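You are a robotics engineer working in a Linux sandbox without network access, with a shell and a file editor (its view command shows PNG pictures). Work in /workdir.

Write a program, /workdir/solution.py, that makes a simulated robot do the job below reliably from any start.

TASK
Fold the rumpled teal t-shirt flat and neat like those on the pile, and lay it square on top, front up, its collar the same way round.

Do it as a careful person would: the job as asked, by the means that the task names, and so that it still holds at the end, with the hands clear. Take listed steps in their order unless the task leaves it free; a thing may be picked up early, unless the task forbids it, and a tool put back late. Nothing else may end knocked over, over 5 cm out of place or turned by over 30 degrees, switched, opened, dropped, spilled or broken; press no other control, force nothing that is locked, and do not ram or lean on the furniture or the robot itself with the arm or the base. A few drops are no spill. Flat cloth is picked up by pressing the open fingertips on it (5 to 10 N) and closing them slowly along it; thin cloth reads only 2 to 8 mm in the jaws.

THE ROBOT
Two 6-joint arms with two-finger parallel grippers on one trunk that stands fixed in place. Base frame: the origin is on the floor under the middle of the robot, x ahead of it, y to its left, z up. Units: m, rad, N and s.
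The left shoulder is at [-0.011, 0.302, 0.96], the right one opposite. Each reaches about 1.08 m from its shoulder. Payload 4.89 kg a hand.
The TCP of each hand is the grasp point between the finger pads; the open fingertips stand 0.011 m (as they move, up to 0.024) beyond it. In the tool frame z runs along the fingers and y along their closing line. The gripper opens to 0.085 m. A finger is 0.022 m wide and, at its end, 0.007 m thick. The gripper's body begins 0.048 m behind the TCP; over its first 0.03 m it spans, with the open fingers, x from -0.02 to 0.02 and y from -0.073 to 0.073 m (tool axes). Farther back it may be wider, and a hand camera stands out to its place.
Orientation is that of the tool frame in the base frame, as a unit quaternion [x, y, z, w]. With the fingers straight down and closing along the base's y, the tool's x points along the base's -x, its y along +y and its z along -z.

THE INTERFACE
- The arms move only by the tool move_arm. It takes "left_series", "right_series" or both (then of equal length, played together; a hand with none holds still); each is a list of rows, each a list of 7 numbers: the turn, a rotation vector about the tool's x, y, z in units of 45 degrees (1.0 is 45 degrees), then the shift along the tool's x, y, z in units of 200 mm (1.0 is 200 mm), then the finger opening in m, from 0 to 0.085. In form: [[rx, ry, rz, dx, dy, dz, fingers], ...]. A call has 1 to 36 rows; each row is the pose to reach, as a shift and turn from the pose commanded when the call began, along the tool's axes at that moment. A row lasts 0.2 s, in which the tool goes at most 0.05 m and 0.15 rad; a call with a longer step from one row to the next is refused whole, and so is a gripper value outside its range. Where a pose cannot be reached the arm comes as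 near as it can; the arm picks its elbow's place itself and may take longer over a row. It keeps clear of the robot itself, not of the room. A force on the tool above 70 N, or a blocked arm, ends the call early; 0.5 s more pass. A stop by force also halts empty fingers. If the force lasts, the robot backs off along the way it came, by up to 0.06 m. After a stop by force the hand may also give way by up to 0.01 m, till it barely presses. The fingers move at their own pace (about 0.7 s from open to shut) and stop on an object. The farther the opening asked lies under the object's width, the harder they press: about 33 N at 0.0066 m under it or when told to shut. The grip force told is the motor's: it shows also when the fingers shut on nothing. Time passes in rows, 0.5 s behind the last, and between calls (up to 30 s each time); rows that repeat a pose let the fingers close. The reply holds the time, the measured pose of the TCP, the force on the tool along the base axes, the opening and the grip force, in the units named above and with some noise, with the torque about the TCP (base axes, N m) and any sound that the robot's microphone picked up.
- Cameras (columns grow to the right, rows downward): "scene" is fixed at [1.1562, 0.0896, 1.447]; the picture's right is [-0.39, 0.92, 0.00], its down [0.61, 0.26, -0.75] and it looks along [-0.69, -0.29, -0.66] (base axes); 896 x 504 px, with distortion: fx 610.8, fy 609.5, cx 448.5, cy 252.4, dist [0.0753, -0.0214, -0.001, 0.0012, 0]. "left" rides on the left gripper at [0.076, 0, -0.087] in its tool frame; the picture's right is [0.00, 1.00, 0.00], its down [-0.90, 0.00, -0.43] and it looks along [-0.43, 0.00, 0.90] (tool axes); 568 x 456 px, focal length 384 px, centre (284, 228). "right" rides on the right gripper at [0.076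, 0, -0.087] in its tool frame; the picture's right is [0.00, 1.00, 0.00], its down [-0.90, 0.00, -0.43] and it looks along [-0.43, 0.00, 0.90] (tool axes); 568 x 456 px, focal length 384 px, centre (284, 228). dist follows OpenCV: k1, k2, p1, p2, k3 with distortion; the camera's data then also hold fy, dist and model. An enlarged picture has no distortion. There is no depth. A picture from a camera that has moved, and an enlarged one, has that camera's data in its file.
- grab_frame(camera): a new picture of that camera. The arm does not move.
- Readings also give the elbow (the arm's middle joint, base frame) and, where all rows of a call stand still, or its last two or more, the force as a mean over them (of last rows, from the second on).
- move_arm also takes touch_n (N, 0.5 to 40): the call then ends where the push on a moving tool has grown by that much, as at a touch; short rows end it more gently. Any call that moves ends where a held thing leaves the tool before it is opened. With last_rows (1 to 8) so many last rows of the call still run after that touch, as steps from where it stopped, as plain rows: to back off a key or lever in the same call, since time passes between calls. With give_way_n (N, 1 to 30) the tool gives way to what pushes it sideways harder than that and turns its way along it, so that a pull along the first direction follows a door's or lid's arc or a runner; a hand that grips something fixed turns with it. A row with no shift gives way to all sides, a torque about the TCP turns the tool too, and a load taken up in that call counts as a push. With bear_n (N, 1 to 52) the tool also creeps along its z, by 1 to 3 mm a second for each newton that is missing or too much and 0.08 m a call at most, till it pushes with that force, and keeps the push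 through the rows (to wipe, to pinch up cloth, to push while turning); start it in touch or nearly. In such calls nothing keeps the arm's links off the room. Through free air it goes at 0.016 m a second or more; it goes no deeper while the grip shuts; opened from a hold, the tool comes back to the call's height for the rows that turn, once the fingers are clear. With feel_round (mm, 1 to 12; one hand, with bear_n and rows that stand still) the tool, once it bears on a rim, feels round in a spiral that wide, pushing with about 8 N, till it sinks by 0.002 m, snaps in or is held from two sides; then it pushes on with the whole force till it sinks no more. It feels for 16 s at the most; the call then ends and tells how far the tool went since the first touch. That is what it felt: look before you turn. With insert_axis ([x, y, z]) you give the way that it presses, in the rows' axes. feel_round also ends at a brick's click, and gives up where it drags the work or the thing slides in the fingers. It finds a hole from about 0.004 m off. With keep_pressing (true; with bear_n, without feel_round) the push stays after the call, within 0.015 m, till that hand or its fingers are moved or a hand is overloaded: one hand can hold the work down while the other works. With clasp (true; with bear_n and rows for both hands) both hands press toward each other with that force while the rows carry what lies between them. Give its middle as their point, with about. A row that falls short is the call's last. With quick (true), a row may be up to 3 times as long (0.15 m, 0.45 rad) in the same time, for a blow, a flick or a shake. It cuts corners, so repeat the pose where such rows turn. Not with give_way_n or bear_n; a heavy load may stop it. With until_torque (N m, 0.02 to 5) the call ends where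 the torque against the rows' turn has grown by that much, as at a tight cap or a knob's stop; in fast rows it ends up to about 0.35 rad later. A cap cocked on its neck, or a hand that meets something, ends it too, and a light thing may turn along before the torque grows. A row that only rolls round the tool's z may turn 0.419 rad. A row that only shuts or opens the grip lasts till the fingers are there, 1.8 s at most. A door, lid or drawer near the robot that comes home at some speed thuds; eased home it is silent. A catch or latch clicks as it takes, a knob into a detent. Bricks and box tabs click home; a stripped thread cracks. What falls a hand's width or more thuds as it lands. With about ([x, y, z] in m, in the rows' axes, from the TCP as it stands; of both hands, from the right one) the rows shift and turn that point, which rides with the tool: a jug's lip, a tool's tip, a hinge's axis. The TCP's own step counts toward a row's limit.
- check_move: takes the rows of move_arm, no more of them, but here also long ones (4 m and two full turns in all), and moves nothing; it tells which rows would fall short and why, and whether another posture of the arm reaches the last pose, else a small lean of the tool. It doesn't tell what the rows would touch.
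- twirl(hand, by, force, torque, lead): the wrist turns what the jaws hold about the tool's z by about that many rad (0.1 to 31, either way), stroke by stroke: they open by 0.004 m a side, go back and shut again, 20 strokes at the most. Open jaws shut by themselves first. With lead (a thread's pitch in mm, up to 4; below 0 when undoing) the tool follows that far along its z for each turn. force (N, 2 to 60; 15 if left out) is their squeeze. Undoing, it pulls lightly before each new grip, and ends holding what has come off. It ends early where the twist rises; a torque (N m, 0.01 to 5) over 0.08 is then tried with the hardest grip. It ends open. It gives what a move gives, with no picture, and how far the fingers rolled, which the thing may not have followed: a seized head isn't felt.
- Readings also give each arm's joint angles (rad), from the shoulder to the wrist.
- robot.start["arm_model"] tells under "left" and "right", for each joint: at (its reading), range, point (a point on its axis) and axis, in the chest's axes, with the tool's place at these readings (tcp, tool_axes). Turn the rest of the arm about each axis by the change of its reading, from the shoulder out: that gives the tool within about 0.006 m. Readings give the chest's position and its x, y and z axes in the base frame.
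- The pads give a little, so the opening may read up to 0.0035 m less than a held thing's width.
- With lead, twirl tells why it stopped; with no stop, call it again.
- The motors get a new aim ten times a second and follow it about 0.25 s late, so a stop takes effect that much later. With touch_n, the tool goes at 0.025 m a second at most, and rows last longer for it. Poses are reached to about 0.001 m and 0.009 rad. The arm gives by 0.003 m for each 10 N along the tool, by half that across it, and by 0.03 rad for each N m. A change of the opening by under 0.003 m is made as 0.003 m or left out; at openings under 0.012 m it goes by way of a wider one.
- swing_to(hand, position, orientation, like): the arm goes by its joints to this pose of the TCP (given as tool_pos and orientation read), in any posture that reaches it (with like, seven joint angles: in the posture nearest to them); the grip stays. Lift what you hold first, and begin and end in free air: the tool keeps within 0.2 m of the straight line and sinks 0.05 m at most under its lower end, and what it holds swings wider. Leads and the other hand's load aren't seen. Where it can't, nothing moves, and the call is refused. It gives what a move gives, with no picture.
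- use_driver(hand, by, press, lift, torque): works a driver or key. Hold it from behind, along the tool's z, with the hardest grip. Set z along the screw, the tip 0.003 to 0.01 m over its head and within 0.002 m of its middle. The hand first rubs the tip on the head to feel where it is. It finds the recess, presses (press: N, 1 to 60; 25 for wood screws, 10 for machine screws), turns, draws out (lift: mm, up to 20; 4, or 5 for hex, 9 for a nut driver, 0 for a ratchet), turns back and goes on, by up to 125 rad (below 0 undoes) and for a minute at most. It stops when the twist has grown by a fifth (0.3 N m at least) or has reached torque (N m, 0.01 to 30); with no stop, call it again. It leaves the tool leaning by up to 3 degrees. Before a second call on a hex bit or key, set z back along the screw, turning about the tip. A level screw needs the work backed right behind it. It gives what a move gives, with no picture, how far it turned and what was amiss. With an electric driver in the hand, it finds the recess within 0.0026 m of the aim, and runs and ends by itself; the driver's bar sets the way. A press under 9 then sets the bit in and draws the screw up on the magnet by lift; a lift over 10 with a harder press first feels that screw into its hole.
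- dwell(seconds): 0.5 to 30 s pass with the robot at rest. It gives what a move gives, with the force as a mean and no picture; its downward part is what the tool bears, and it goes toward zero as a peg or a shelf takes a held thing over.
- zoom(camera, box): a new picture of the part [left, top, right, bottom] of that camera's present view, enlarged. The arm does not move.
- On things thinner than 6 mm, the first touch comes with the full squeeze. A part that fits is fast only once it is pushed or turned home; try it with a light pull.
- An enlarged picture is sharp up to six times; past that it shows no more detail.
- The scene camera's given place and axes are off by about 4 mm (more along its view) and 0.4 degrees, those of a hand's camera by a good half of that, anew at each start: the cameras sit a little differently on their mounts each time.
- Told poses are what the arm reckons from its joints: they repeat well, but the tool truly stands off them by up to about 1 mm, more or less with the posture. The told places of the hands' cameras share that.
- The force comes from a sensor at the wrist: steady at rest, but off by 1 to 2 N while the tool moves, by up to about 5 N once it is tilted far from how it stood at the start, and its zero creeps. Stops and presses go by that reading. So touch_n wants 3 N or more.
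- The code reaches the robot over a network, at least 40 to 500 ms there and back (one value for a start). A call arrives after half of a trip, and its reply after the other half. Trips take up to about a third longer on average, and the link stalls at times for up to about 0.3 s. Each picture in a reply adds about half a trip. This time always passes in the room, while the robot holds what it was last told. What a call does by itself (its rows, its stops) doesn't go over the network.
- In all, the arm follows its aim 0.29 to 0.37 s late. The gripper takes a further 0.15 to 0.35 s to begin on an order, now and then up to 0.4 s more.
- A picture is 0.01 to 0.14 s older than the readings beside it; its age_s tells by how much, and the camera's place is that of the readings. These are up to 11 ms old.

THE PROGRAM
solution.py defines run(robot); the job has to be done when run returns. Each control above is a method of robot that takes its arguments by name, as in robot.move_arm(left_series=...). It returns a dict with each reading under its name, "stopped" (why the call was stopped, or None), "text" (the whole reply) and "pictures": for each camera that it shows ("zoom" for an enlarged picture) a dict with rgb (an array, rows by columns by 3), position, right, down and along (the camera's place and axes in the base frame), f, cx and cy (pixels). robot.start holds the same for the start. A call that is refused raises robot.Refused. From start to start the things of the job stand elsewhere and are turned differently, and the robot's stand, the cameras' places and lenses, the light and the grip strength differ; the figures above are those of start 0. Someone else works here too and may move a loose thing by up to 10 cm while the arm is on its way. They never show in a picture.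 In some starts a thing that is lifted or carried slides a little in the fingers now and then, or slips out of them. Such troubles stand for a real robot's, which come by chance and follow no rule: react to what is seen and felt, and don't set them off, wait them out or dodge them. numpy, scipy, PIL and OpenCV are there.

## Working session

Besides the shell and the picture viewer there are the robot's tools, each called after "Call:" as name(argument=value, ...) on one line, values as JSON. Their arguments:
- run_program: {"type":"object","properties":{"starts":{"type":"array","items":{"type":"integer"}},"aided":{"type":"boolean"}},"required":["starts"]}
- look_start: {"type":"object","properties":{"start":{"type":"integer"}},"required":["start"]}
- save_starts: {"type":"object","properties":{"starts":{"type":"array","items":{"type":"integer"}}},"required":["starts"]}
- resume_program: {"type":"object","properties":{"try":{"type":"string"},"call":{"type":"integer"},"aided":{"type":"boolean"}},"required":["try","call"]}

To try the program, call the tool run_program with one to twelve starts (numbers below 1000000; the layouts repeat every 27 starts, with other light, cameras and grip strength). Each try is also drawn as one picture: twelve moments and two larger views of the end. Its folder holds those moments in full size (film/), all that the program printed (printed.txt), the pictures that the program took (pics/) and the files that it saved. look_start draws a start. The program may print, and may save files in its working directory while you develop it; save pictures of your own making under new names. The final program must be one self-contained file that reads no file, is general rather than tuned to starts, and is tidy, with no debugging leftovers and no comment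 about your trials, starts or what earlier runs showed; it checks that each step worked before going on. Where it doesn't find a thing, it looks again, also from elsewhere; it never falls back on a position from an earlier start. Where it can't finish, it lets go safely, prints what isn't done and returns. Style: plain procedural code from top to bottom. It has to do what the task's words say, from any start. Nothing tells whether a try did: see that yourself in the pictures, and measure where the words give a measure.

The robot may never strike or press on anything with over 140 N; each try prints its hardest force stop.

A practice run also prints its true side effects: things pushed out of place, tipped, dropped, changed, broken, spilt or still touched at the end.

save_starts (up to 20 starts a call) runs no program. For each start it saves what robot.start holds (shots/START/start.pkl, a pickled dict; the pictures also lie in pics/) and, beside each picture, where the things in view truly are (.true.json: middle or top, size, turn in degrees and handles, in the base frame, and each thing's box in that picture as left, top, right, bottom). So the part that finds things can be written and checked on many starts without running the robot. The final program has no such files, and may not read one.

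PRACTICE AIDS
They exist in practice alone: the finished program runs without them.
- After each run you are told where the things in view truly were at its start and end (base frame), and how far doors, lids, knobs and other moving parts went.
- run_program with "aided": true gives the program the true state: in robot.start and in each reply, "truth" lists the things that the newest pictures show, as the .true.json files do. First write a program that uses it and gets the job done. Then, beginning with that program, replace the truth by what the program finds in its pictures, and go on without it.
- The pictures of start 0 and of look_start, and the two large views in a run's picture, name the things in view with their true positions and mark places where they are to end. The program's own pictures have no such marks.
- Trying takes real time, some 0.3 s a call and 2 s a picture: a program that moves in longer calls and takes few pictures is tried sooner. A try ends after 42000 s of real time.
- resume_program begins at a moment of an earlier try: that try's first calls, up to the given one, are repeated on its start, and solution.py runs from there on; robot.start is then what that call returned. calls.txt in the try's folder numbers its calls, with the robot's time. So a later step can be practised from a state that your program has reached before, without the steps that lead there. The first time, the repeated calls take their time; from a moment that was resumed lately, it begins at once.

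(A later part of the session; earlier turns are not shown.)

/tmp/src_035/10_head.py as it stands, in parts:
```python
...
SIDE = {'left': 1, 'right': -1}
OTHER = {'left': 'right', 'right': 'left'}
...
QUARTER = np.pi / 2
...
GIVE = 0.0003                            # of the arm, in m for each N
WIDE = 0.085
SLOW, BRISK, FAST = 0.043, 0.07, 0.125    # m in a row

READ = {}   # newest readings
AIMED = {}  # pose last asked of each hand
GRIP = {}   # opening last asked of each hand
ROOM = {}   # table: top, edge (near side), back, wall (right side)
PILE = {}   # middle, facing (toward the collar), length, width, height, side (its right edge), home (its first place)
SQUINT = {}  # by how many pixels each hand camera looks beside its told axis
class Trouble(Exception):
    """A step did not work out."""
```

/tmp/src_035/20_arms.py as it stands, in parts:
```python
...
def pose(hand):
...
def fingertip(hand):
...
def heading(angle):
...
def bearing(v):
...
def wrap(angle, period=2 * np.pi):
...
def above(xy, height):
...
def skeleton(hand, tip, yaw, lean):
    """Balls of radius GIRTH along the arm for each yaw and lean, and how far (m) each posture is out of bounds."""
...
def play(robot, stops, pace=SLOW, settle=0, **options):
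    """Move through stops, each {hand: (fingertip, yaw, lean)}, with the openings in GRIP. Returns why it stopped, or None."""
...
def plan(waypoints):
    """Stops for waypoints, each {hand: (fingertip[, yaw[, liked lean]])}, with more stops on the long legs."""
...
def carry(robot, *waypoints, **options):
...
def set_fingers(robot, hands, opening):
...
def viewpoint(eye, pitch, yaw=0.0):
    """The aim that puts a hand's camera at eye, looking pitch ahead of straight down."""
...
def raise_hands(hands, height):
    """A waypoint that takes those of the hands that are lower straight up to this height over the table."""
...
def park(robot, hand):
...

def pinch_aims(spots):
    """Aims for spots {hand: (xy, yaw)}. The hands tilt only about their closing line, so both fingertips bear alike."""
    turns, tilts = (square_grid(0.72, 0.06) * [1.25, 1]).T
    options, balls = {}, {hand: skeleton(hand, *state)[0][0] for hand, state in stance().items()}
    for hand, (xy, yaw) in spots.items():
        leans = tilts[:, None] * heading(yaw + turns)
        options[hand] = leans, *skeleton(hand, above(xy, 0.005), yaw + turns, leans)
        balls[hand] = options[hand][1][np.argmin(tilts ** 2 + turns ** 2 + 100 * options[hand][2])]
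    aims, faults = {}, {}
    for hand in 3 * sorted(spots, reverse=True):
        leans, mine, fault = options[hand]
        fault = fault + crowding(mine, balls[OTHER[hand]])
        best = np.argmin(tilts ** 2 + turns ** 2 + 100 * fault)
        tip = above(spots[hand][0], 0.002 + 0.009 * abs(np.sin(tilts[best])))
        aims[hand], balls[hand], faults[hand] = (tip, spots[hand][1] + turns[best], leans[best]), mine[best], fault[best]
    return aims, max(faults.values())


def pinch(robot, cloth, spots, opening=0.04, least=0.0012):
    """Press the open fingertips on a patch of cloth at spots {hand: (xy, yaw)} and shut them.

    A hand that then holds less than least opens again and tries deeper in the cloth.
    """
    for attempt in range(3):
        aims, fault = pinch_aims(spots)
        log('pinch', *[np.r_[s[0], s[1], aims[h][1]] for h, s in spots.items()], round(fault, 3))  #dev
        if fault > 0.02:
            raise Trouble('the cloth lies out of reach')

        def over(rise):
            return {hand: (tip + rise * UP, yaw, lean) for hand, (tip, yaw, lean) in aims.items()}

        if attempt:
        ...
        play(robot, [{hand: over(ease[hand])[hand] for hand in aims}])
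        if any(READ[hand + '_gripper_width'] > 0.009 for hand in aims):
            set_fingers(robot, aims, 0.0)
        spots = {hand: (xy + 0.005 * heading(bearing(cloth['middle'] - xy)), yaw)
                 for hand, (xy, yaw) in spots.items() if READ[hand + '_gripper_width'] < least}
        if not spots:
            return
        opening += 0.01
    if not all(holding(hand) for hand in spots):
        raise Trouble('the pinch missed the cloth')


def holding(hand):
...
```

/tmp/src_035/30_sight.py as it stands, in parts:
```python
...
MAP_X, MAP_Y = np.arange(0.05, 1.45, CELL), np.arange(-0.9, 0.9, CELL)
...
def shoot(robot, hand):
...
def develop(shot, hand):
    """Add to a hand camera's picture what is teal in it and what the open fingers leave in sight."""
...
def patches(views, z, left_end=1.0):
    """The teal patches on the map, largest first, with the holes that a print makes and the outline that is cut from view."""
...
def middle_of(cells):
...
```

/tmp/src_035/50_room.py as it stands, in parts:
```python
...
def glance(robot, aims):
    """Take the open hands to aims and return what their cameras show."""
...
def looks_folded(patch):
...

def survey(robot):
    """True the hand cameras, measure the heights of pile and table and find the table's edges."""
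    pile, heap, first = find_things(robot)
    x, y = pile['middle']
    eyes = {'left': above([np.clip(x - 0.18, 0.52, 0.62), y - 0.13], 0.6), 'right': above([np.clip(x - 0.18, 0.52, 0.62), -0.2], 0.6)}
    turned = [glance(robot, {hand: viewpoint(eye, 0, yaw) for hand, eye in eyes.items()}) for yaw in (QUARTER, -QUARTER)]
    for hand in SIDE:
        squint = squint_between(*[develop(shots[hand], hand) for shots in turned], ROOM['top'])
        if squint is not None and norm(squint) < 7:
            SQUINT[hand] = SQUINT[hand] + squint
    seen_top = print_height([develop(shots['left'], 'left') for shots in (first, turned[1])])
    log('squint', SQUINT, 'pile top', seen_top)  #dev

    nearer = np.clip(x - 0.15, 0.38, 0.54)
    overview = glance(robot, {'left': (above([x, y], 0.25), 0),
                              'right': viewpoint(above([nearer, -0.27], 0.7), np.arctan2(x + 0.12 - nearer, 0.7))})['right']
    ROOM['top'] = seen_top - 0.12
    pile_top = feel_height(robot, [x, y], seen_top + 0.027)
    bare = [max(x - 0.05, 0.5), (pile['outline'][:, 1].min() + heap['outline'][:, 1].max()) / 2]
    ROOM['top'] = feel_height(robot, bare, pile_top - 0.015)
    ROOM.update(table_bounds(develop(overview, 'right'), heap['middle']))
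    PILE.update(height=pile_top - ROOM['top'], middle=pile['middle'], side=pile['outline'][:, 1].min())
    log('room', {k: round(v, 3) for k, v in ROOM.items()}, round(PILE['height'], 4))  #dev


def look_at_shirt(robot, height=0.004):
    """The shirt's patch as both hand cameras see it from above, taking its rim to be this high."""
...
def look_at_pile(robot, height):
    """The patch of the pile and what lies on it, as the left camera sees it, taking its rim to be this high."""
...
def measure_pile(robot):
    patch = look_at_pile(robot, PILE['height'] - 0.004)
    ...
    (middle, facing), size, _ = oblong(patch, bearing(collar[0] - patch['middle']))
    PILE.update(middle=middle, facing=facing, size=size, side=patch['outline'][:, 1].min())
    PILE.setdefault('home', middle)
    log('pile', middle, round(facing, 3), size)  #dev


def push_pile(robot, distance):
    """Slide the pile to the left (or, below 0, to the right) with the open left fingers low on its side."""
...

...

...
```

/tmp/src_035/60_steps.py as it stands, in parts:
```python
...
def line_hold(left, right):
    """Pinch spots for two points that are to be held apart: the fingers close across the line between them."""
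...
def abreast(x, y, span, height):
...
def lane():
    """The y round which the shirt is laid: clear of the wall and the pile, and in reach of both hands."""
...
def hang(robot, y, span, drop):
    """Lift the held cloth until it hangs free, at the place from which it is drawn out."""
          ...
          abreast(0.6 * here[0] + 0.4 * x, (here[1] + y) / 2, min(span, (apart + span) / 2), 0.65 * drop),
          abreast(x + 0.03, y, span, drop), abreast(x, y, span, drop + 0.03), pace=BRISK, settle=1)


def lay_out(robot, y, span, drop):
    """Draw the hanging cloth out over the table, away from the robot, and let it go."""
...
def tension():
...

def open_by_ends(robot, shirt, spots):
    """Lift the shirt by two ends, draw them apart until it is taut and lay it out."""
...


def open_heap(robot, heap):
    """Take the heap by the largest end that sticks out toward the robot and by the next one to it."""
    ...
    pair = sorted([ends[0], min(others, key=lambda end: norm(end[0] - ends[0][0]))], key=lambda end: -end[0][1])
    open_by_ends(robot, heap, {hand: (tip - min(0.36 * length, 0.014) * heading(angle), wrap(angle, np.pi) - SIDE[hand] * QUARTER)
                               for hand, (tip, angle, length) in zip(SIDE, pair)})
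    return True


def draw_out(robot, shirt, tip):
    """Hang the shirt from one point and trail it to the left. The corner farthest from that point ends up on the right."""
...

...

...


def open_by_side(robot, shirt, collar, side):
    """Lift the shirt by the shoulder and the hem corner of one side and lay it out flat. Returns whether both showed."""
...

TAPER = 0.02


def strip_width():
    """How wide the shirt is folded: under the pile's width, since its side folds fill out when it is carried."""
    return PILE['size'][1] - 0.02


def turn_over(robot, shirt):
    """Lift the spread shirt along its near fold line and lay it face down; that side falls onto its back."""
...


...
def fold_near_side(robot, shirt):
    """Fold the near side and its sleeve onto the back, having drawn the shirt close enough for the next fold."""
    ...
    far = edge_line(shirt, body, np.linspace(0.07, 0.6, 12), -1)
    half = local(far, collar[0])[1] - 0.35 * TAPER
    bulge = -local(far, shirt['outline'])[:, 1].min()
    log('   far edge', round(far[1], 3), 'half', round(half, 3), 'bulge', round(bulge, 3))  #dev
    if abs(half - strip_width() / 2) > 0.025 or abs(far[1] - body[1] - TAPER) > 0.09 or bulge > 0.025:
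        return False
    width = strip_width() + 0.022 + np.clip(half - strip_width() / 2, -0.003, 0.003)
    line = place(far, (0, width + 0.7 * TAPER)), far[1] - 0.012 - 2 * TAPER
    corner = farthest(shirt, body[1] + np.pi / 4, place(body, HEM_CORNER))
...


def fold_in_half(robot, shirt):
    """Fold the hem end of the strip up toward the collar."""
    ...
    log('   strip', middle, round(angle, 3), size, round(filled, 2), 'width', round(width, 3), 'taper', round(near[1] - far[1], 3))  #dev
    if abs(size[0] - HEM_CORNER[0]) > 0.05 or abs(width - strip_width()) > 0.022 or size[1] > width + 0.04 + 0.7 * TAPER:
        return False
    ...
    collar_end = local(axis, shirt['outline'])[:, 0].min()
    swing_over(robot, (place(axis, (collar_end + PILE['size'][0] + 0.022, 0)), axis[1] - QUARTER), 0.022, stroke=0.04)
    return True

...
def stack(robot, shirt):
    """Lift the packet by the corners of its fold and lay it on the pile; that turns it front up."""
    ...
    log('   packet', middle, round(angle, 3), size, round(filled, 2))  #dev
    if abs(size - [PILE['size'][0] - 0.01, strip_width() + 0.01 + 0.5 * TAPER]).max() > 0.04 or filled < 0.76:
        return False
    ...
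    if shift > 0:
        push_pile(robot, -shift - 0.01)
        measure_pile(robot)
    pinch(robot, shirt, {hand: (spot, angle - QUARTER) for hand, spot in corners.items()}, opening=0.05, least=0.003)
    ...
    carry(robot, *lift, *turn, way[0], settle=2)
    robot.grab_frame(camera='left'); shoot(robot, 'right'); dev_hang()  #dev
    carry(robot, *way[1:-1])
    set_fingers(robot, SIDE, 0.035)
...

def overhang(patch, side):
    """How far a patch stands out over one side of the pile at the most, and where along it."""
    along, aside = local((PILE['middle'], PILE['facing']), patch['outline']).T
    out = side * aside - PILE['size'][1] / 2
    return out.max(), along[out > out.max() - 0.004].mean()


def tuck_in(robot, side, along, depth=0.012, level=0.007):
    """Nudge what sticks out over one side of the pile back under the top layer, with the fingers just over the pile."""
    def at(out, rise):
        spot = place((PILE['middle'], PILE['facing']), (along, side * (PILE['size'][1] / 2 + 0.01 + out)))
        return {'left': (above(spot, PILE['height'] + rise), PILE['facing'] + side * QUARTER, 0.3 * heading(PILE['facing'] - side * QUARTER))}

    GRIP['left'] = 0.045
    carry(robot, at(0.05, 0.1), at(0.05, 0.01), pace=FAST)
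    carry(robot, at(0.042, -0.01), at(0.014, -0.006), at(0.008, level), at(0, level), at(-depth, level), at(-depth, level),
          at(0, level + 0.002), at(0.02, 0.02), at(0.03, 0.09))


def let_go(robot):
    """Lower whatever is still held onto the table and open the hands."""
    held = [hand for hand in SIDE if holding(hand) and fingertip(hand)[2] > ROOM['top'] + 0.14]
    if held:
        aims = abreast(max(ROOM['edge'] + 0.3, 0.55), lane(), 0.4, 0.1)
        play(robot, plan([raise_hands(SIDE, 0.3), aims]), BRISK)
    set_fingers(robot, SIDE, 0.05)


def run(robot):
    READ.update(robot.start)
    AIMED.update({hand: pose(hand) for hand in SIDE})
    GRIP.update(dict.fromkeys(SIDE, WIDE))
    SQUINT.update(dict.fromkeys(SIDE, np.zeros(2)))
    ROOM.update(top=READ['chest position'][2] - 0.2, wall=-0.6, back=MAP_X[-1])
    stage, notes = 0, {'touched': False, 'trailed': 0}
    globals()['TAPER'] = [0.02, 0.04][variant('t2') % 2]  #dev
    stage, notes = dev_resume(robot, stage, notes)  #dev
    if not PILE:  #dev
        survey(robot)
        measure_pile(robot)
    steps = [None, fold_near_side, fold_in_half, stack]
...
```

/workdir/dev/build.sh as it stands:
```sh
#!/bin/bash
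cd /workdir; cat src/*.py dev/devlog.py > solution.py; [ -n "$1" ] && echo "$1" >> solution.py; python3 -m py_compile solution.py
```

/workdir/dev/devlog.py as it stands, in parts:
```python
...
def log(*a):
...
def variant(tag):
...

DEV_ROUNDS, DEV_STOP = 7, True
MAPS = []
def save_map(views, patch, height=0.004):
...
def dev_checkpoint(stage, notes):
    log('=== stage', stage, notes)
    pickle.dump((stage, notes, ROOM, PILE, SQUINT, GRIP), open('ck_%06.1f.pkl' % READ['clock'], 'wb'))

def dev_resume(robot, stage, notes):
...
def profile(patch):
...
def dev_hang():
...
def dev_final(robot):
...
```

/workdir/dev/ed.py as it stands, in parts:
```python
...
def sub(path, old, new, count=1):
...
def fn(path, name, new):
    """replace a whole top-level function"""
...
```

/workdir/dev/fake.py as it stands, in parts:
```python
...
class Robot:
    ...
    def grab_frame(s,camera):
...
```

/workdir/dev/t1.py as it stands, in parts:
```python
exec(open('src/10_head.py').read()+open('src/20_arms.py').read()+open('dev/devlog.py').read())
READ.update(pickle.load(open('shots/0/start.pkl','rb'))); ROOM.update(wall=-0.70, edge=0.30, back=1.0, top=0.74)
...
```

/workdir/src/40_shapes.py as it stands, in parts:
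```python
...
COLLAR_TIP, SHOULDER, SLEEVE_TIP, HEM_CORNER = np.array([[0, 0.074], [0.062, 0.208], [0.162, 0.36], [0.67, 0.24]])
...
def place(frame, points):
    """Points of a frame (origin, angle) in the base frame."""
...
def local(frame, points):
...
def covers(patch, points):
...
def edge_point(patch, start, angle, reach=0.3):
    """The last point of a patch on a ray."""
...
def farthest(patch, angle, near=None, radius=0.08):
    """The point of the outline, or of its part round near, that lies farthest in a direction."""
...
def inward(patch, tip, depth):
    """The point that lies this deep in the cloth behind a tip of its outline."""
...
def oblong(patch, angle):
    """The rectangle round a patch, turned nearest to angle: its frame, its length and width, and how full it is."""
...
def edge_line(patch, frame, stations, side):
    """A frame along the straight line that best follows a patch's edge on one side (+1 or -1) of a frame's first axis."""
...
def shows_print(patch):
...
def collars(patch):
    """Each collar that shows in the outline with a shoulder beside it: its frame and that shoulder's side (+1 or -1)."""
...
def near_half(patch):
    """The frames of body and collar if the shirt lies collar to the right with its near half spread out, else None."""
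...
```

View /workdir/view/a.png

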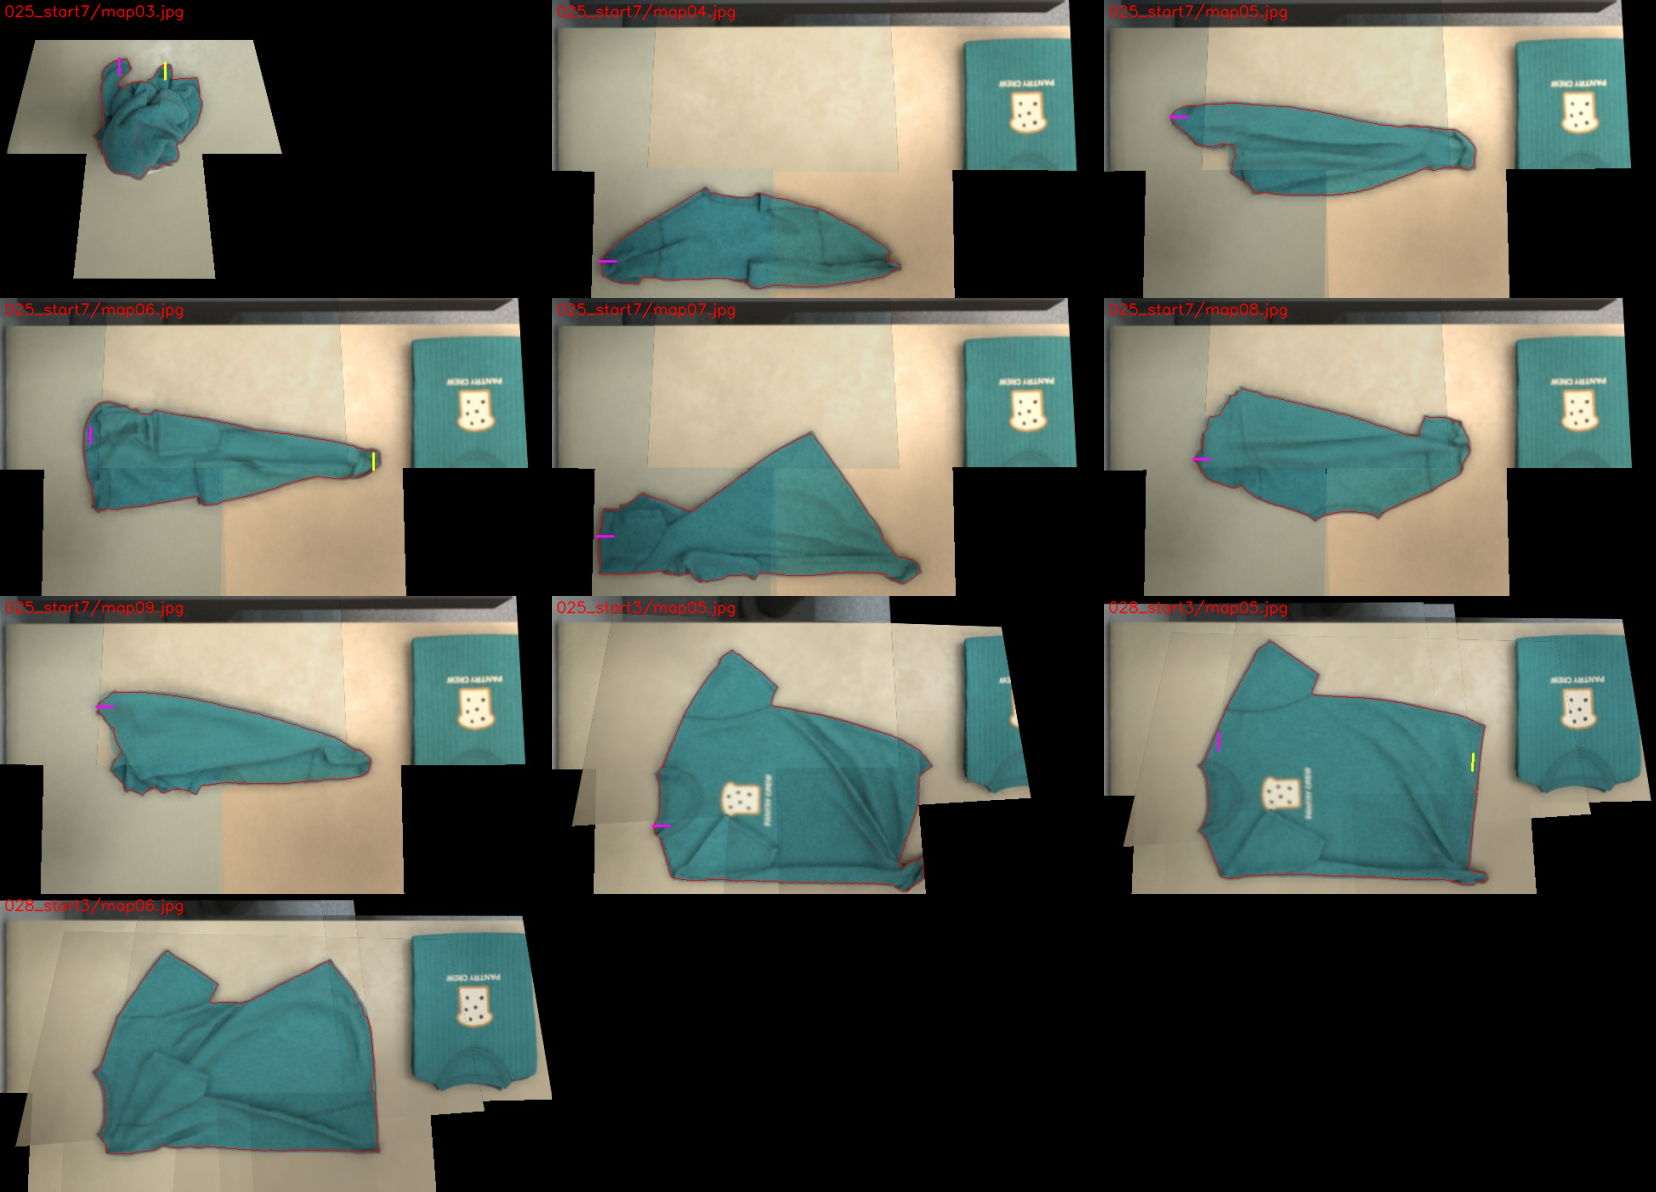

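```bash
cd /workdir && python3 - <<'E'
exec(open('dev/ed.py').read())
S='60_steps.py'
sub(S,'''          abreast(x + 0.03, y, span, drop), abreast(x, y, span, drop + 0.03), pace=BRISK, settle=1)
''','''          abreast(x + 0.03, y, span, drop), abreast(x, y, span, drop + 0.03), pace=BRISK, settle=1)
    check_hold(SIDE)
''')
fn(S,'open_by_ends','''
def stretch_out(robot):
    """Lift the shirt by the two ends that are held, draw them apart until it is taut and lay it out."""
    span = 0.42
    hang(robot, lane(), span, 0.56)
    x = fingertip('left')[0]
    for wider in 0.51, 0.6, 0.66, 0.69, 0.71:
        if tension() > 2.5:
            break
        span = wider
        carry(robot, abreast(x, lane(), span, 0.55))
    log('   span', span, tension())  #dev
    lay_out(robot, lane(), span - 0.02 * (tension() > 4), 0.48)
''')
sub(S,'''    open_by_ends(robot, heap, {hand: (tip - min(0.36 * length, 0.014) * heading(angle), wrap(angle, np.pi) - SIDE[hand] * QUARTER)
                               for hand, (tip, angle, length) in zip(SIDE, pair)})
''','''    pinch(robot, heap, {hand: (tip - min(0.36 * length, 0.014) * heading(angle), wrap(angle, np.pi) - SIDE[hand] * QUARTER)
                        for hand, (tip, angle, length) in zip(SIDE, pair)})
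    stretch_out(robot)
''')
fn(S,'draw_out','''
def take_near(robot, cloth, hand, tip):
    """Pinch the cloth with one hand, as near to a point of its outline as that hand gets."""
    park(robot, OTHER[hand])
    for depth in 0.015, 0.04, 0.08, 0.14, 0.2:
        spot = inward(cloth, tip, depth) if depth < 0.05 else tip + depth * heading(bearing(cloth['middle'] - tip))
        for yaw in -SIDE[hand] * QUARTER, 0, SIDE[hand] * QUARTER:
            if covers(cloth, spot) and spot[0] > ROOM['edge'] + 0.03 and pinch_aims({hand: (spot, yaw)})[1] < 0.005:
                return pinch(robot, cloth, {hand: (spot, yaw)})
    raise Trouble('the shirt lies out of reach')


def take_tail(robot, hand, height):
    """Hang the shirt from the other hand, trail it aside down to this height, and pinch the corner that hung lowest."""
    holder, side = OTHER[hand], SIDE[hand]
    x = max(ROOM['edge'] + 0.15, 0.52)
    first, last = (PILE['side'] - 0.17, ROOM['wall'] + 0.14) if hand == 'left' else (PILE['side'] - 0.58, PILE['side'] + 0.04)

    def at(x, y, rise):
        return {holder: (above([x, y], rise), side * QUARTER)}

    park(robot, hand)
    carry(robot, raise_hands([holder], 0.03), raise_hands([holder], 0.2), at(0.48, first - 0.2 * side, 0.6), at(0.45, first - 0.1 * side, 0.86),
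          pace=BRISK, settle=4)
    carry(robot, at(x, first, 0.7), at(x, first - 0.2 * side, height + 0.06), at(x, last, height), pace=BRISK)
    check_hold([holder])
    view = develop(glance(robot, {hand: viewpoint(above([x - 0.08, last + 0.45 * side], 0.5), 0.2)})[hand], hand)
    found = patches([view], ROOM['top'] + 0.004, PILE['side'] - 0.01)
    if not found:
        raise Trouble('the end of the shirt was not seen')
    save_map([view], found[0])  #dev
    tip = farthest(found[0], side * QUARTER)
    pinch(robot, found[0], {hand: (inward(found[0], tip, 0.016), -side * QUARTER)})


def open_by_corners(robot, shirt, necks):
    """Get a hem corner into the left hand and the sleeve across from it into the right, and lay the shirt out by them."""
    tips = [(farthest(shirt, collar[1] + side * QUARTER, place(collar, SLEEVE_TIP * [1, side])), place(collar, SLEEVE_TIP * [1, side]))
            for collar, side in necks]
    sleeves = sorted((tip for tip, meant in tips if norm(tip - meant) < 0.04), key=lambda tip: tip[0])
    if sleeves:
        take_near(robot, shirt, 'right', sleeves[0])
        take_tail(robot, 'left', 0.55)
    else:
        take_near(robot, shirt, 'right', place(necks[0][0], COLLAR_TIP) if necks else farthest(shirt, -2.0))
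        take_tail(robot, 'left', 0.36)
        set_fingers(robot, ['right'], WIDE)
        take_tail(robot, 'right', 0.55)
    stretch_out(robot)
''')
fn(S,'spread','''
def spread(robot, shirt):
    """One move toward a shirt that lies flat and front up with its collar to the right."""
    necks = collars(shirt)
    if not any(np.sin(collar[1]) > 0 and open_by_side(robot, shirt, collar, side) for collar, side in necks):
        open_by_corners(robot, shirt, necks)
''')
sub(S,'''TAPER = 0.02


''','')
sub('10_head.py','''WIDE = 0.085
''','''WIDE = 0.085                             # the fingers' full opening
''')
sub(S,"return PILE['size'][1] - 0.02","return PILE['size'][1] - 0.034")
fn(S,'turn_over','''
def lay_by_line(robot, shirt, hem, shoulder, angle):
    """Lift the shirt by both ends of a fold line and lay it out again with that fold along its far side."""
    pinch(robot, shirt, line_hold(hem - 0.02 * heading(angle), shoulder + 0.018 * heading(angle)), opening=0.05, least=0.0027)
    span = norm(fingertip('left') - fingertip('right')) + max(0.636 - norm(hem - shoulder), 0) + 0.006
    hang(robot, lane() + 0.018, span, 0.5)
    lay_out(robot, lane() + 0.018, span, 0.5)


def turn_over(robot, shirt):
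    """Lift the spread shirt along its near fold line and lay it face down; that side falls onto its back."""
    flat = near_half(shirt)
    if not flat or not shows_print(shirt):
        return False
    body, collar = flat
    half = strip_width() / 2
    side = max(local(body, edge_point(shirt, place(body, (u, 0)), body[1] + QUARTER))[1] for u in (0.54, 0.58, 0.62))
    hem = edge_point(shirt, place(body, (0.5, side - HEM_CORNER[1] + half - 0.003)), body[1])
    shoulder = edge_point(shirt, place(collar, (0.15, half + 0.014)), collar[1] + np.pi)
    lay_by_line(robot, shirt, hem, shoulder, body[1])
    return True
''')
sub(S,"half = local(far, collar[0])[1] - 0.35 * TAPER","half = local(far, collar[0])[1] - 0.005")
sub(S,"if abs(half - strip_width() / 2) > 0.025 or abs(far[1] - body[1] - TAPER) > 0.09 or bulge > 0.025:","if abs(half - strip_width() / 2) > 0.02 or abs(far[1] - body[1] - 0.015) > 0.09 or bulge > 0.025:")
sub(S,"width = strip_width() + 0.022 + np.clip","width = strip_width() + 0.041 + np.clip")
sub(S,"line = place(far, (0, width + 0.7 * TAPER)), far[1] - 0.012 - 2 * TAPER","line = place(far, (0, width)), far[1] - 0.04")
sub(S,"size[1] > width + 0.04 + 0.7 * TAPER:","size[1] > width + 0.05:")
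sub(S,"PILE['size'][0] + 0.022, 0)","PILE['size'][0] + 0.029, 0)")
sub(S,'''def fold_in_half(robot, shirt):''','''def reopen(robot, shirt):
    """Lift a badly folded strip by its far fold, so that the near side falls open again."""
    (middle, angle), size, _ = oblong(shirt, QUARTER)
    if abs(size[0] - HEM_CORNER[0]) > 0.07 or shows_print(shirt):
        return False
    far = edge_line(shirt, (middle, angle), np.linspace(-0.27, 0.27, 12), -1)
    hem, shoulder = (edge_point(shirt, place(far, (0, 0.018)), far[1] + turn, 0.4) for turn in (0, np.pi))
    lay_by_line(robot, shirt, hem, shoulder, far[1])
    return True


def fold_in_half(robot, shirt):''')
sub(S,"if abs(size - [PILE['size'][0] - 0.01, strip_width() + 0.01 + 0.5 * TAPER]).max() > 0.04 or filled < 0.76:","if abs(size - [PILE['size'][0], strip_width() + 0.02]).max() > 0.035 or filled < 0.76:")
sub(S,'''        push_pile(robot, -shift - 0.01)
''','''        PILE.setdefault('home', PILE['middle'])
        push_pile(robot, -shift - 0.01)
''')
sub(S,'''    robot.grab_frame(camera='left'); shoot(robot, 'right'); dev_hang()  #dev
''','''    check_hold(SIDE)
''')
s=open('src/'+S).read(); s=s[:s.index('def overhang')]
s+='''def overhang(patch, side):
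    """How far a patch stands out over one side of the pile at the most, and where along it."""
    along, aside = local((PILE['middle'], PILE['facing']), patch['outline']).T
    out = side * aside - PILE['size'][1] / 2
    return out.max(), along[out > out.max() - 0.004].mean()


def tuck_in(robot, side, along):
    """Nudge what stands out over one side of the pile back in, with the fingers just over the pile."""
    def at(out, rise):
        spot = place((PILE['middle'], PILE['facing']), (along, side * (PILE['size'][1] / 2 + out)))
        return {'left': (above(spot, PILE['height'] + rise), PILE['facing'] + side * QUARTER, 0.3 * heading(PILE['facing'] - side * QUARTER))}

    GRIP['left'] = 0.045
    carry(robot, at(0.06, 0.1), at(0.06, 0.01), pace=FAST)
    carry(robot, at(0.052, -0.01), at(0.024, -0.006), at(0.018, 0.007), at(0.01, 0.007), at(-0.012, 0.007), at(-0.012, 0.007),
          at(0.01, 0.009), at(0.03, 0.02), at(0.04, 0.09))


def square_up(robot):
    """Tuck in the sides of the stacked shirt. Returns what is still wrong with it, or None."""
    for rounds_left in range(3, -1, -1):
        patch = look_at_pile(robot, PILE['height'] + 0.01)
        log('   stacked', *oblong(patch, PILE['facing'])[1:], profile(patch))  #dev
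        if rounds_left == 3: dev_final(robot); park(robot, 'right')  #dev
        bulges = [(side, overhang(patch, side)[1]) for side in (1, -1) if overhang(patch, side)[0] > 0.008]
        if not bulges or not rounds_left:
            break
        for side, along in bulges:
            tuck_in(robot, side, along)
    points = local((PILE['middle'], PILE['facing']), patch['outline'])
    if shows_print(patch): log('   print off', middle_of(patch['print']) - PILE['print'])  #dev
    if not shows_print(patch) or norm(middle_of(patch['print']) - PILE['print']) > 0.035:
        return 'the shirt does not lie like those under it'
    if (abs(points) - PILE['size'] / 2).max() > 0.027 or (np.ptp(points, axis=0) - PILE['size']).max() > 0.032:
        return 'the shirt stands out over the pile'
    return None


def take_off(robot):
    """Lift the shirt off the pile and set it down on the table."""
    patch = look_at_pile(robot, PILE['height'] + 0.01)
    pinch(robot, patch, {'left': (PILE['middle'], 0)}, opening=0.05, level=PILE['height'] + 0.006)
    carry(robot, raise_hands(['left'], 0.3), {'left': (above([min(PILE['middle'][0], 0.7), PILE['middle'][1]], 0.65), 0)})
    check_hold(['left'])
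    let_go(robot)


# ---------------------------------------------------------------- the job

def let_go(robot):
    """Lower whatever is still held onto the table, open the hands and take them clear."""
    held = [hand for hand in SIDE if holding(hand)]
    height = max([fingertip(hand)[2] - ROOM['top'] for hand in held], default=0)
    if height > 0.14:
        x, y = max(ROOM['edge'] + 0.2, 0.52), (ROOM['wall'] + PILE['side']) / 2
        play(robot, plan([raise_hands(SIDE, 0.2), abreast(x - 0.05, y, 0.3, min(height + 0.05, 0.6)), abreast(x + 0.08, y, 0.3, 0.3),
                          abreast(x + 0.12, y, 0.3, 0.09)]), BRISK)
    set_fingers(robot, SIDE, 0.05)
    play(robot, plan([raise_hands(SIDE, 0.25)]), BRISK)


def fold_and_stack(robot, untouched):
    """Look at the shirt and do the step that it is ready for, over and over, until it has been laid on the pile."""
    folds = mishaps = 0
    for _ in range(DEV_ROUNDS):
        dev_checkpoint(folds, untouched)  #dev
        try:
            return_pile(robot)
            shirt = look_at_shirt(robot, (0.004, 0.005, 0.008, 0.011)[folds])
            if mishaps >= 2:
                open_by_corners(robot, shirt, [])
                folds = 0
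            elif folds >= 3 and stack(robot, shirt):
                return
            elif folds >= 2 and fold_in_half(robot, shirt):
                folds = 3
            elif folds >= 1 and fold_near_side(robot, shirt):
                folds = 2
            elif turn_over(robot, shirt) or folds >= 2 and reopen(robot, shirt):
                folds = 1
            elif not (untouched and shirt['area'] < 0.12 and open_heap(robot, shirt)):
                folds = 0
                spread(robot, shirt)
            mishaps, untouched = 0, False
        except (Trouble, robot.Refused) as trouble:
            log('TROUBLE', trouble)  #dev
            print('Trying again:', trouble)
            mishaps += 1
            if mishaps > 5:
                raise
            let_go(robot)
    raise Trouble('the shirt would not lie flat and folded')


def run(robot):
    READ.update(robot.start)
    AIMED.update({hand: pose(hand) for hand in SIDE})
    GRIP.update(dict.fromkeys(SIDE, WIDE))
    PILE.clear()
    try:
        survey(robot)
        for first in True, False:
            fold_and_stack(robot, first and DEV_HEAP)
            fault = square_up(robot)
            return_pile(robot)
            log('FAULT', fault)  #dev
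            if not fault or not first:
                break
            take_off(robot)
    except (Trouble, robot.Refused) as trouble:
        fault = f'the shirt is not folded on the pile: {trouble}'
    try:
        let_go(robot)
        return_pile(robot)
        dev_final(robot)  #dev
        for hand in SIDE:
            park(robot, hand)
    except (Trouble, robot.Refused) as trouble:
        print('Not tidied up:', trouble)
    log('END', fault)  #dev
    print(f'Not done: {fault}.' if fault else 'The shirt lies folded on the pile.')
'''
open('src/'+S,'w').write(s)

A='20_arms.py'
sub(A,'def pinch_aims(spots):','def pinch_aims(spots, level=0.0):')
sub(A,'skeleton(hand, above(xy, 0.005), yaw + turns, leans)','skeleton(hand, above(xy, level + 0.005), yaw + turns, leans)')
sub(A,'above(spots[hand][0], 0.002 + 0.009','above(spots[hand][0], level + 0.002 + 0.009')
sub(A,'opening=0.04, least=0.0012):','opening=0.04, least=0.0012, level=0.0):')
sub(A,'aims, fault = pinch_aims(spots)','aims, fault = pinch_aims(spots, level)')
s=open('src/'+A).read()+'''

def check_hold(hands):
    if not all(holding(hand) for hand in hands):
        raise Trouble('the cloth is not in the fingers')
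'''
s=s.replace('''    if not all(holding(hand) for hand in spots):
        raise Trouble('the pinch missed the cloth')
''','''    check_hold(spots)
''')
open('src/'+A,'w').write(s)

Rm='50_room.py'
sub(Rm,'''    PILE.update(middle=middle, facing=facing, size=size, side=patch['outline'][:, 1].min())
    PILE.setdefault('home', middle)
''','''    if not looks_folded(patch):
        raise Trouble('something covers the pile')
    PILE.update(middle=middle, facing=facing, size=size, side=patch['outline'][:, 1].min(), print=middle_of(patch['print']))
''')
sub(Rm,'''def survey(robot):
    """True the hand cameras, measure the heights of pile and table and find the table's edges."""
''','''def measure_room(robot):
    """True the hand cameras, measure the heights of pile and table and find the table's edges."""
    SQUINT.update(dict.fromkeys(SIDE, np.zeros(2)))
    ROOM.update(top=READ['chest position'][2] - 0.2, wall=-0.6, back=MAP_X[-1])
''')
sub(Rm,"SQUINT[hand] = SQUINT[hand] + squint","SQUINT[hand] = squint")
sub(Rm,'''def push_pile(robot, distance):''','''def survey(robot):
    for tries_left in 2, 1, 0:
        try:
            measure_room(robot)
            return measure_pile(robot)
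        except Trouble as trouble:
            log('TROUBLE', trouble)  #dev
            if not tries_left:
                raise
            print('Looking again:', trouble)


def push_pile(robot, distance):''')
s=open('src/'+Rm).read().rstrip('\n')+'''


def return_pile(robot):
    """If the pile has been slid aside, slide it back until it is seen in its place."""
    if 'home' not in PILE:
        return
    for _ in range(3):
        push_pile(robot, local((PILE['middle'], PILE['facing']), PILE['home'])[1])
        patch = look_at_pile(robot, PILE['height'])
        (middle, facing), _, _ = oblong(patch, PILE['facing'])
        PILE.update(middle=middle, facing=facing, side=patch['outline'][:, 1].min())
        log('   back', middle - PILE['home'], round(facing, 3))  #dev
        if abs(local((middle, facing), PILE['home'])[1]) < 0.025:
            del PILE['home']
            return
    del PILE['home']
    raise Trouble('the pile did not slide back to its place')

'''
open('src/'+Rm,'w').write(s)
sub('10_head.py',"# middle, facing (toward the collar), length, width, height, side (its right edge), home (its first place)","# middle, facing (toward the collar), size, height, print, side (its right edge), home (while it is slid aside)")
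sub('dev/devlog.py','DEV_ROUNDS, DEV_STOP = 7, True','DEV_ROUNDS, DEV_HEAP = 10, True')
E
dev/build.sh && python3 dev/fake.py 035_start10; grep -v '\] move' /tmp/fake/log.txt | cut -c1-170
```

```text
Not done: the shirt is not folded on the pile: the shirt would not lie flat and folded.
done 7
[    0    7.2] squint {'left': array([-0.8, -0.8]), 'right': array([ 1.294, -3.031])} pile top 0.7670836866332028
[    0   29.8] room {'top': 0.74, 'wall': -0.646, 'back': 1.19, 'edge': 0.494} 0.039
[    0   32.0] pile [0.71  0.437] 0.015 [0.351 0.276]
[    0   32.0] === stage 0 True
[    0   33.8] look 0.038 cut 0.0 2 print 0
[    1   35.6] pinch [ 0.597 -0.313 -1.428 -1.428] [ 0.639 -0.41   1.851  1.851] 0.0
[    1   48.8]    span 0.71 0.0
[    1   55.0] === stage 0 False
[    1   57.4] look 0.227 cut 0.0 2 print 0
[    1   57.4]    collar 1 [ 0.66  -0.414] 0.71 0.0014
[    1   57.4]    collar -1 [ 0.658 -0.411] 0.78 0.002
[    1   57.4]    side 1 0.694 [0.676 0.234] [0.061 0.204]
[    1   57.4] pinch [ 1.013  0.187 -2.383 -2.608] [ 0.589 -0.215  0.758  0.758] 0.0
[    1   72.6] === stage 0 False
[    1   75.0] look 0.284 cut 0.0 2 print 97
[    1   75.0]    near half 1.5 0.0026 0.0012 1.0
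[    1   75.0] pinch [ 0.793  0.151 -1.648 -1.648] [ 0.747 -0.446  1.494  1.494] 0.0
[    1   88.2] === stage 1 False
[    1   90.6] look 0.252 cut 0.0 2 print 0
[    1   90.6]    near half 1.53 0.0041 0.0008 1.0
[    1   90.6]    far edge 1.563 half 0.131 bulge 0.01
[    1   90.6] pinch [ 0.715  0.19  -1.571 -1.571] [ 0.57  -0.307  1.571  1.571] 0.0
[    1  101.4] === stage 2 False
[    1  103.8] look 0.162 cut 0.0 2 print 0
[    1  103.8]    strip [ 0.741 -0.14 ] 1.571 [0.678 0.268] 0.89 width 0.249 taper -0.059
[    1  103.8] pinch [ 0.66   0.183 -0.022 -0.022] [ 0.853  0.175 -0.022  0.803] 0.0
[    2  114.8] === stage 3 False
[    2  117.2] look 0.082 cut 0.0 2 print 0
[    2  117.2]    packet [ 0.739 -0.306] 1.54 [0.343 0.271] 0.88
[    2  119.0] pile [0.709 0.437] 0.016 [0.349 0.277]
[    2  119.0]    shift 0.12
[    2  126.6] pile [0.715 0.307] 0.04 [0.35  0.276]
[    2  126.6] pinch [ 0.634 -0.145 -0.031 -0.031] [ 0.859 -0.159 -0.031 -0.031] 0.0
[    2  148.6]    stacked [0.357 0.306] 0.8734233509560461 (array([-0.182,  0.176]), [[-133, -139, -143, -147, -151, -152], [136, 136, 143, 148, 151, 153]])
[    2  165.4]    stacked [0.357 0.294] 0.8921333313409159 (array([-0.182,  0.175]), [[-133, -139, -142, -147, -148, -147], [135, 136, 140, 144, 144, 142]])
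[    2  171.8]    stacked [0.358 0.293] 0.8897312542441841 (array([-0.182,  0.175]), [[-133, -137, -143, -147, -147, -147], [135, 136, 140, 143, 143, 143]])
[    2  178.2]    stacked [0.359 0.293] 0.8890884176138207 (array([-0.183,  0.175]), [[-3, -9, -11, -17, -17, -16], [266, 266, 270, 274, 274, 274]])
[    2  178.2]    print off [-0.006  0.125]
[    2  185.0]    back [-0.002  0.001] 0.013
[    2  185.0] FAULT the shirt does not lie like those under it
[    2  186.2] pinch [0.707 0.438 0.    0.   ] 0.0
[    2  200.6] === stage 0 False
[    2  202.8] look 0.108 cut 0.0 2 print 110
[    3  202.8]    collar 1 [0.904 0.442] -3.09 0.0042
[    3  202.8]    collar -1 [0.905 0.44 ] -3.15 0.0039
[    3  205.0] pinch [0.546 0.305 1.571 1.571] 0.0
[    3  215.0]    strained {'right': array([0.547, 0.402, 1.52 ])} 0.009
[    3  215.0]    strained {'right': array([0.644, 0.452, 1.44 ])} 0.056
[    3  222.6] pinch [ 0.857  0.584 -1.571 -1.571] 0.0
[    3  241.6] pinch [0.715 0.31  1.571 1.496] 0.0
[    3  254.8]    span 0.71 0.0
[    3  261.0] === stage 0 False
[    3  263.4] look 0.103 cut 0.0 2 print 112
[    3  263.4]    collar 1 [0.892 0.586] -2.93 0.0059
[    3  263.4]    collar -1 [0.508 0.5  ] -0.08 0.0058
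[    3  265.6] pinch [0.564 0.315 1.571 1.571] 0.0
[    3  275.6]    strained {'right': array([0.547, 0.402, 1.52 ])} 0.009
[    3  275.6]    strained {'right': array([0.644, 0.452, 1.44 ])} 0.057
[    3  283.0] pinch [ 0.857  0.584 -1.571 -1.571] 0.0
[    3  302.0] pinch [0.715 0.31  1.571 1.496] 0.0
[    3  315.2]    span 0.71 0.0
[    3  321.4] === stage 0 False
[    3  323.8] look 0.103 cut 0.0 2 print 112
[    4  323.8]    collar 1 [0.892 0.586] -2.93 0.0059
[    4  323.8]    collar -1 [0.508 0.5  ] -0.08 0.0058
[    4  326.0] pinch [0.564 0.315 1.571 1.571] 0.0
[    4  336.0]    strained {'right': array([0.547, 0.402, 1.52 ])} 0.009
[    4  336.0]    strained {'right': array([0.644, 0.452, 1.44 ])} 0.057
[    4  343.4] pinch [ 0.857  0.584 -1.571 -1.571] 0.0
[    4  362.4] pinch [0.715 0.31  1.571 1.496] 0.0
[    4  375.6]    span 0.71 0.0
[    4  381.8] === stage 0 False
[    4  384.2] look 0.103 cut 0.0 2 print 112
[    4  384.2]    collar 1 [0.892 0.586] -2.93 0.0059
[    4  384.2]    collar -1 [0.508 0.5  ] -0.08 0.0058
[    4  386.4] pinch [0.564 0.315 1.571 1.571] 0.0
[    4  396.4]    strained {'right': array([0.547, 0.402, 1.52 ])} 0.009
[    4  396.4]    strained {'right': array([0.644, 0.452, 1.44 ])} 0.057
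[    4  403.8] pinch [ 0.857  0.584 -1.571 -1.571] 0.0
[    4  422.8] pinch [0.715 0.31  1.571 1.496] 0.0
[    4  436.0]    span 0.71 0.0
[    4  442.2] === stage 0 False
[    4  444.6] look 0.103 cut 0.0 2 print 112
[    5  444.6]    collar 1 [0.892 0.586] -2.93 0.0059
[    5  444.6]    collar -1 [0.508 0.5  ] -0.08 0.0058
[    5  446.8] pinch [0.564 0.315 1.571 1.571] 0.0
[    5  456.8]    strained {'right': array([0.547, 0.402, 1.52 ])} 0.009
[    5  456.8]    strained {'right': array([0.644, 0.452, 1.44 ])} 0.057
[    5  464.2] pinch [ 0.857  0.584 -1.571 -1.571] 0.0
[    5  483.2] pinch [0.715 0.31  1.571 1.496] 0.0
[    5  496.4]    span 0.71 0.0
[    5  502.6] === stage 0 False
[    5  505.0] look 0.103 cut 0.0 2 print 112
[    5  505.0]    collar 1 [0.892 0.586] -2.93 0.0059
[    5  505.0]    collar -1 [0.508 0.5  ] -0.08 0.0058
[    5  507.2] pinch [0.564 0.315 1.571 1.571] 0.0
[    5  517.2]    strained {'right': array([0.547, 0.402, 1.52 ])} 0.009
[    5  517.2]    strained {'right': array([0.644, 0.452, 1.44 ])} 0.057
[    5  524.6] pinch [ 0.857  0.584 -1.571 -1.571] 0.0
[    5  543.6] pinch [0.715 0.31  1.571 1.496] 0.0
[    5  556.8]    span 0.71 0.0
[    5  563.0] === stage 0 False
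[    5  565.4] look 0.103 cut 0.0 2 print 112
[    6  565.4]    collar 1 [0.892 0.586] -2.93 0.0059
[    6  565.4]    collar -1 [0.508 0.5  ] -0.08 0.0058
[    6  567.6] pinch [0.564 0.315 1.571 1.571] 0.0
[    6  577.6]    strained {'right': array([0.547, 0.402, 1.52 ])} 0.009
[    6  577.6]    strained {'right': array([0.644, 0.452, 1.44 ])} 0.057
[    6  585.0] pinch [ 0.857  0.584 -1.571 -1.571] 0.0
[    6  604.0] pinch [0.715 0.31  1.571 1.496] 0.0
[    6  617.2]    span 0.71 0.0
[    6  623.4] === stage 0 False
[    6  625.8] look 0.103 cut 0.0 2 print 112
[    6  625.8]    collar 1 [0.892 0.586] -2.93 0.0059
[    6  625.8]    collar -1 [0.508 0.5  ] -0.08 0.0058
[    6  628.0] pinch [0.564 0.315 1.571 1.571] 0.0
[    6  638.0]    strained {'right': array([0.547, 0.402, 1.52 ])} 0.009
[    6  638.0]    strained {'right': array([0.644, 0.452, 1.44 ])} 0.057
[    6  645.4] pinch [ 0.857  0.584 -1.571 -1.571] 0.0
[    6  664.4] pinch [0.715 0.31  1.571 1.496] 0.0
[    6  677.6]    span 0.71 0.0
[    6  683.8] === stage 0 False
[    6  686.2] look 0.103 cut 0.0 2 print 112
[    7  686.2]    collar 1 [0.892 0.586] -2.93 0.0059
[    7  686.2]    collar -1 [0.508 0.5  ] -0.08 0.0058
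[    7  688.4] pinch [0.564 0.315 1.571 1.571] 0.0
[    7  698.4]    strained {'right': array([0.547, 0.402, 1.52 ])} 0.009
[    7  698.4]    strained {'right': array([0.644, 0.452, 1.44 ])} 0.057
[    7  705.8] pinch [ 0.857  0.584 -1.571 -1.571] 0.0
[    7  724.8] pinch [0.715 0.31  1.571 1.496] 0.0
[    7  738.0]    span 0.71 0.0
[    7  744.2] === stage 0 False
[    7  746.6] look 0.103 cut 0.0 2 print 112
[    7  746.6]    collar 1 [0.892 0.586] -2.93 0.0059
[    7  746.6]    collar -1 [0.508 0.5  ] -0.08 0.0058
[    7  748.8] pinch [0.564 0.315 1.571 1.571] 0.0
[    7  758.8]    strained {'right': array([0.547, 0.402, 1.52 ])} 0.009
[    7  758.8]    strained {'right': array([0.644, 0.452, 1.44 ])} 0.057
[    7  766.2] pinch [ 0.857  0.584 -1.571 -1.571] 0.0
[    7  785.2] pinch [0.715 0.31  1.571 1.496] 0.0
[    7  798.4]    span 0.71 0.0
[    7  813.8] END the shirt is not folded on the pile: the shirt would not lie flat and folded
```

```bash
cd /workdir && python3 - <<'E'
exec(open('dev/ed.py').read())
sub('dev/devlog.py',"""    log('=== stage', stage, notes)
""","""    log('=== stage', stage, notes)
    if stage >= DEV_UNTIL: raise DevStop()
""")
s=open('dev/devlog.py').read()+'''
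class DevStop(Exception): pass
DEV_UNTIL = 9
def dev_setup(k): pass
_run = run
def run(robot):
    dev_setup(variant('v'))
    try: _run(robot)
    except DevStop: pass
'''
open('dev/devlog.py','w').write(s)
E
rm -rf /tmp/variants; dev/build.sh "def dev_setup(k): globals().update(dict(DEV_HEAP=False, DEV_UNTIL=1, DEV_ROUNDS=5) if k >= 6 else dict(DEV_ROUNDS=8))"
```

```text
(no output)
```

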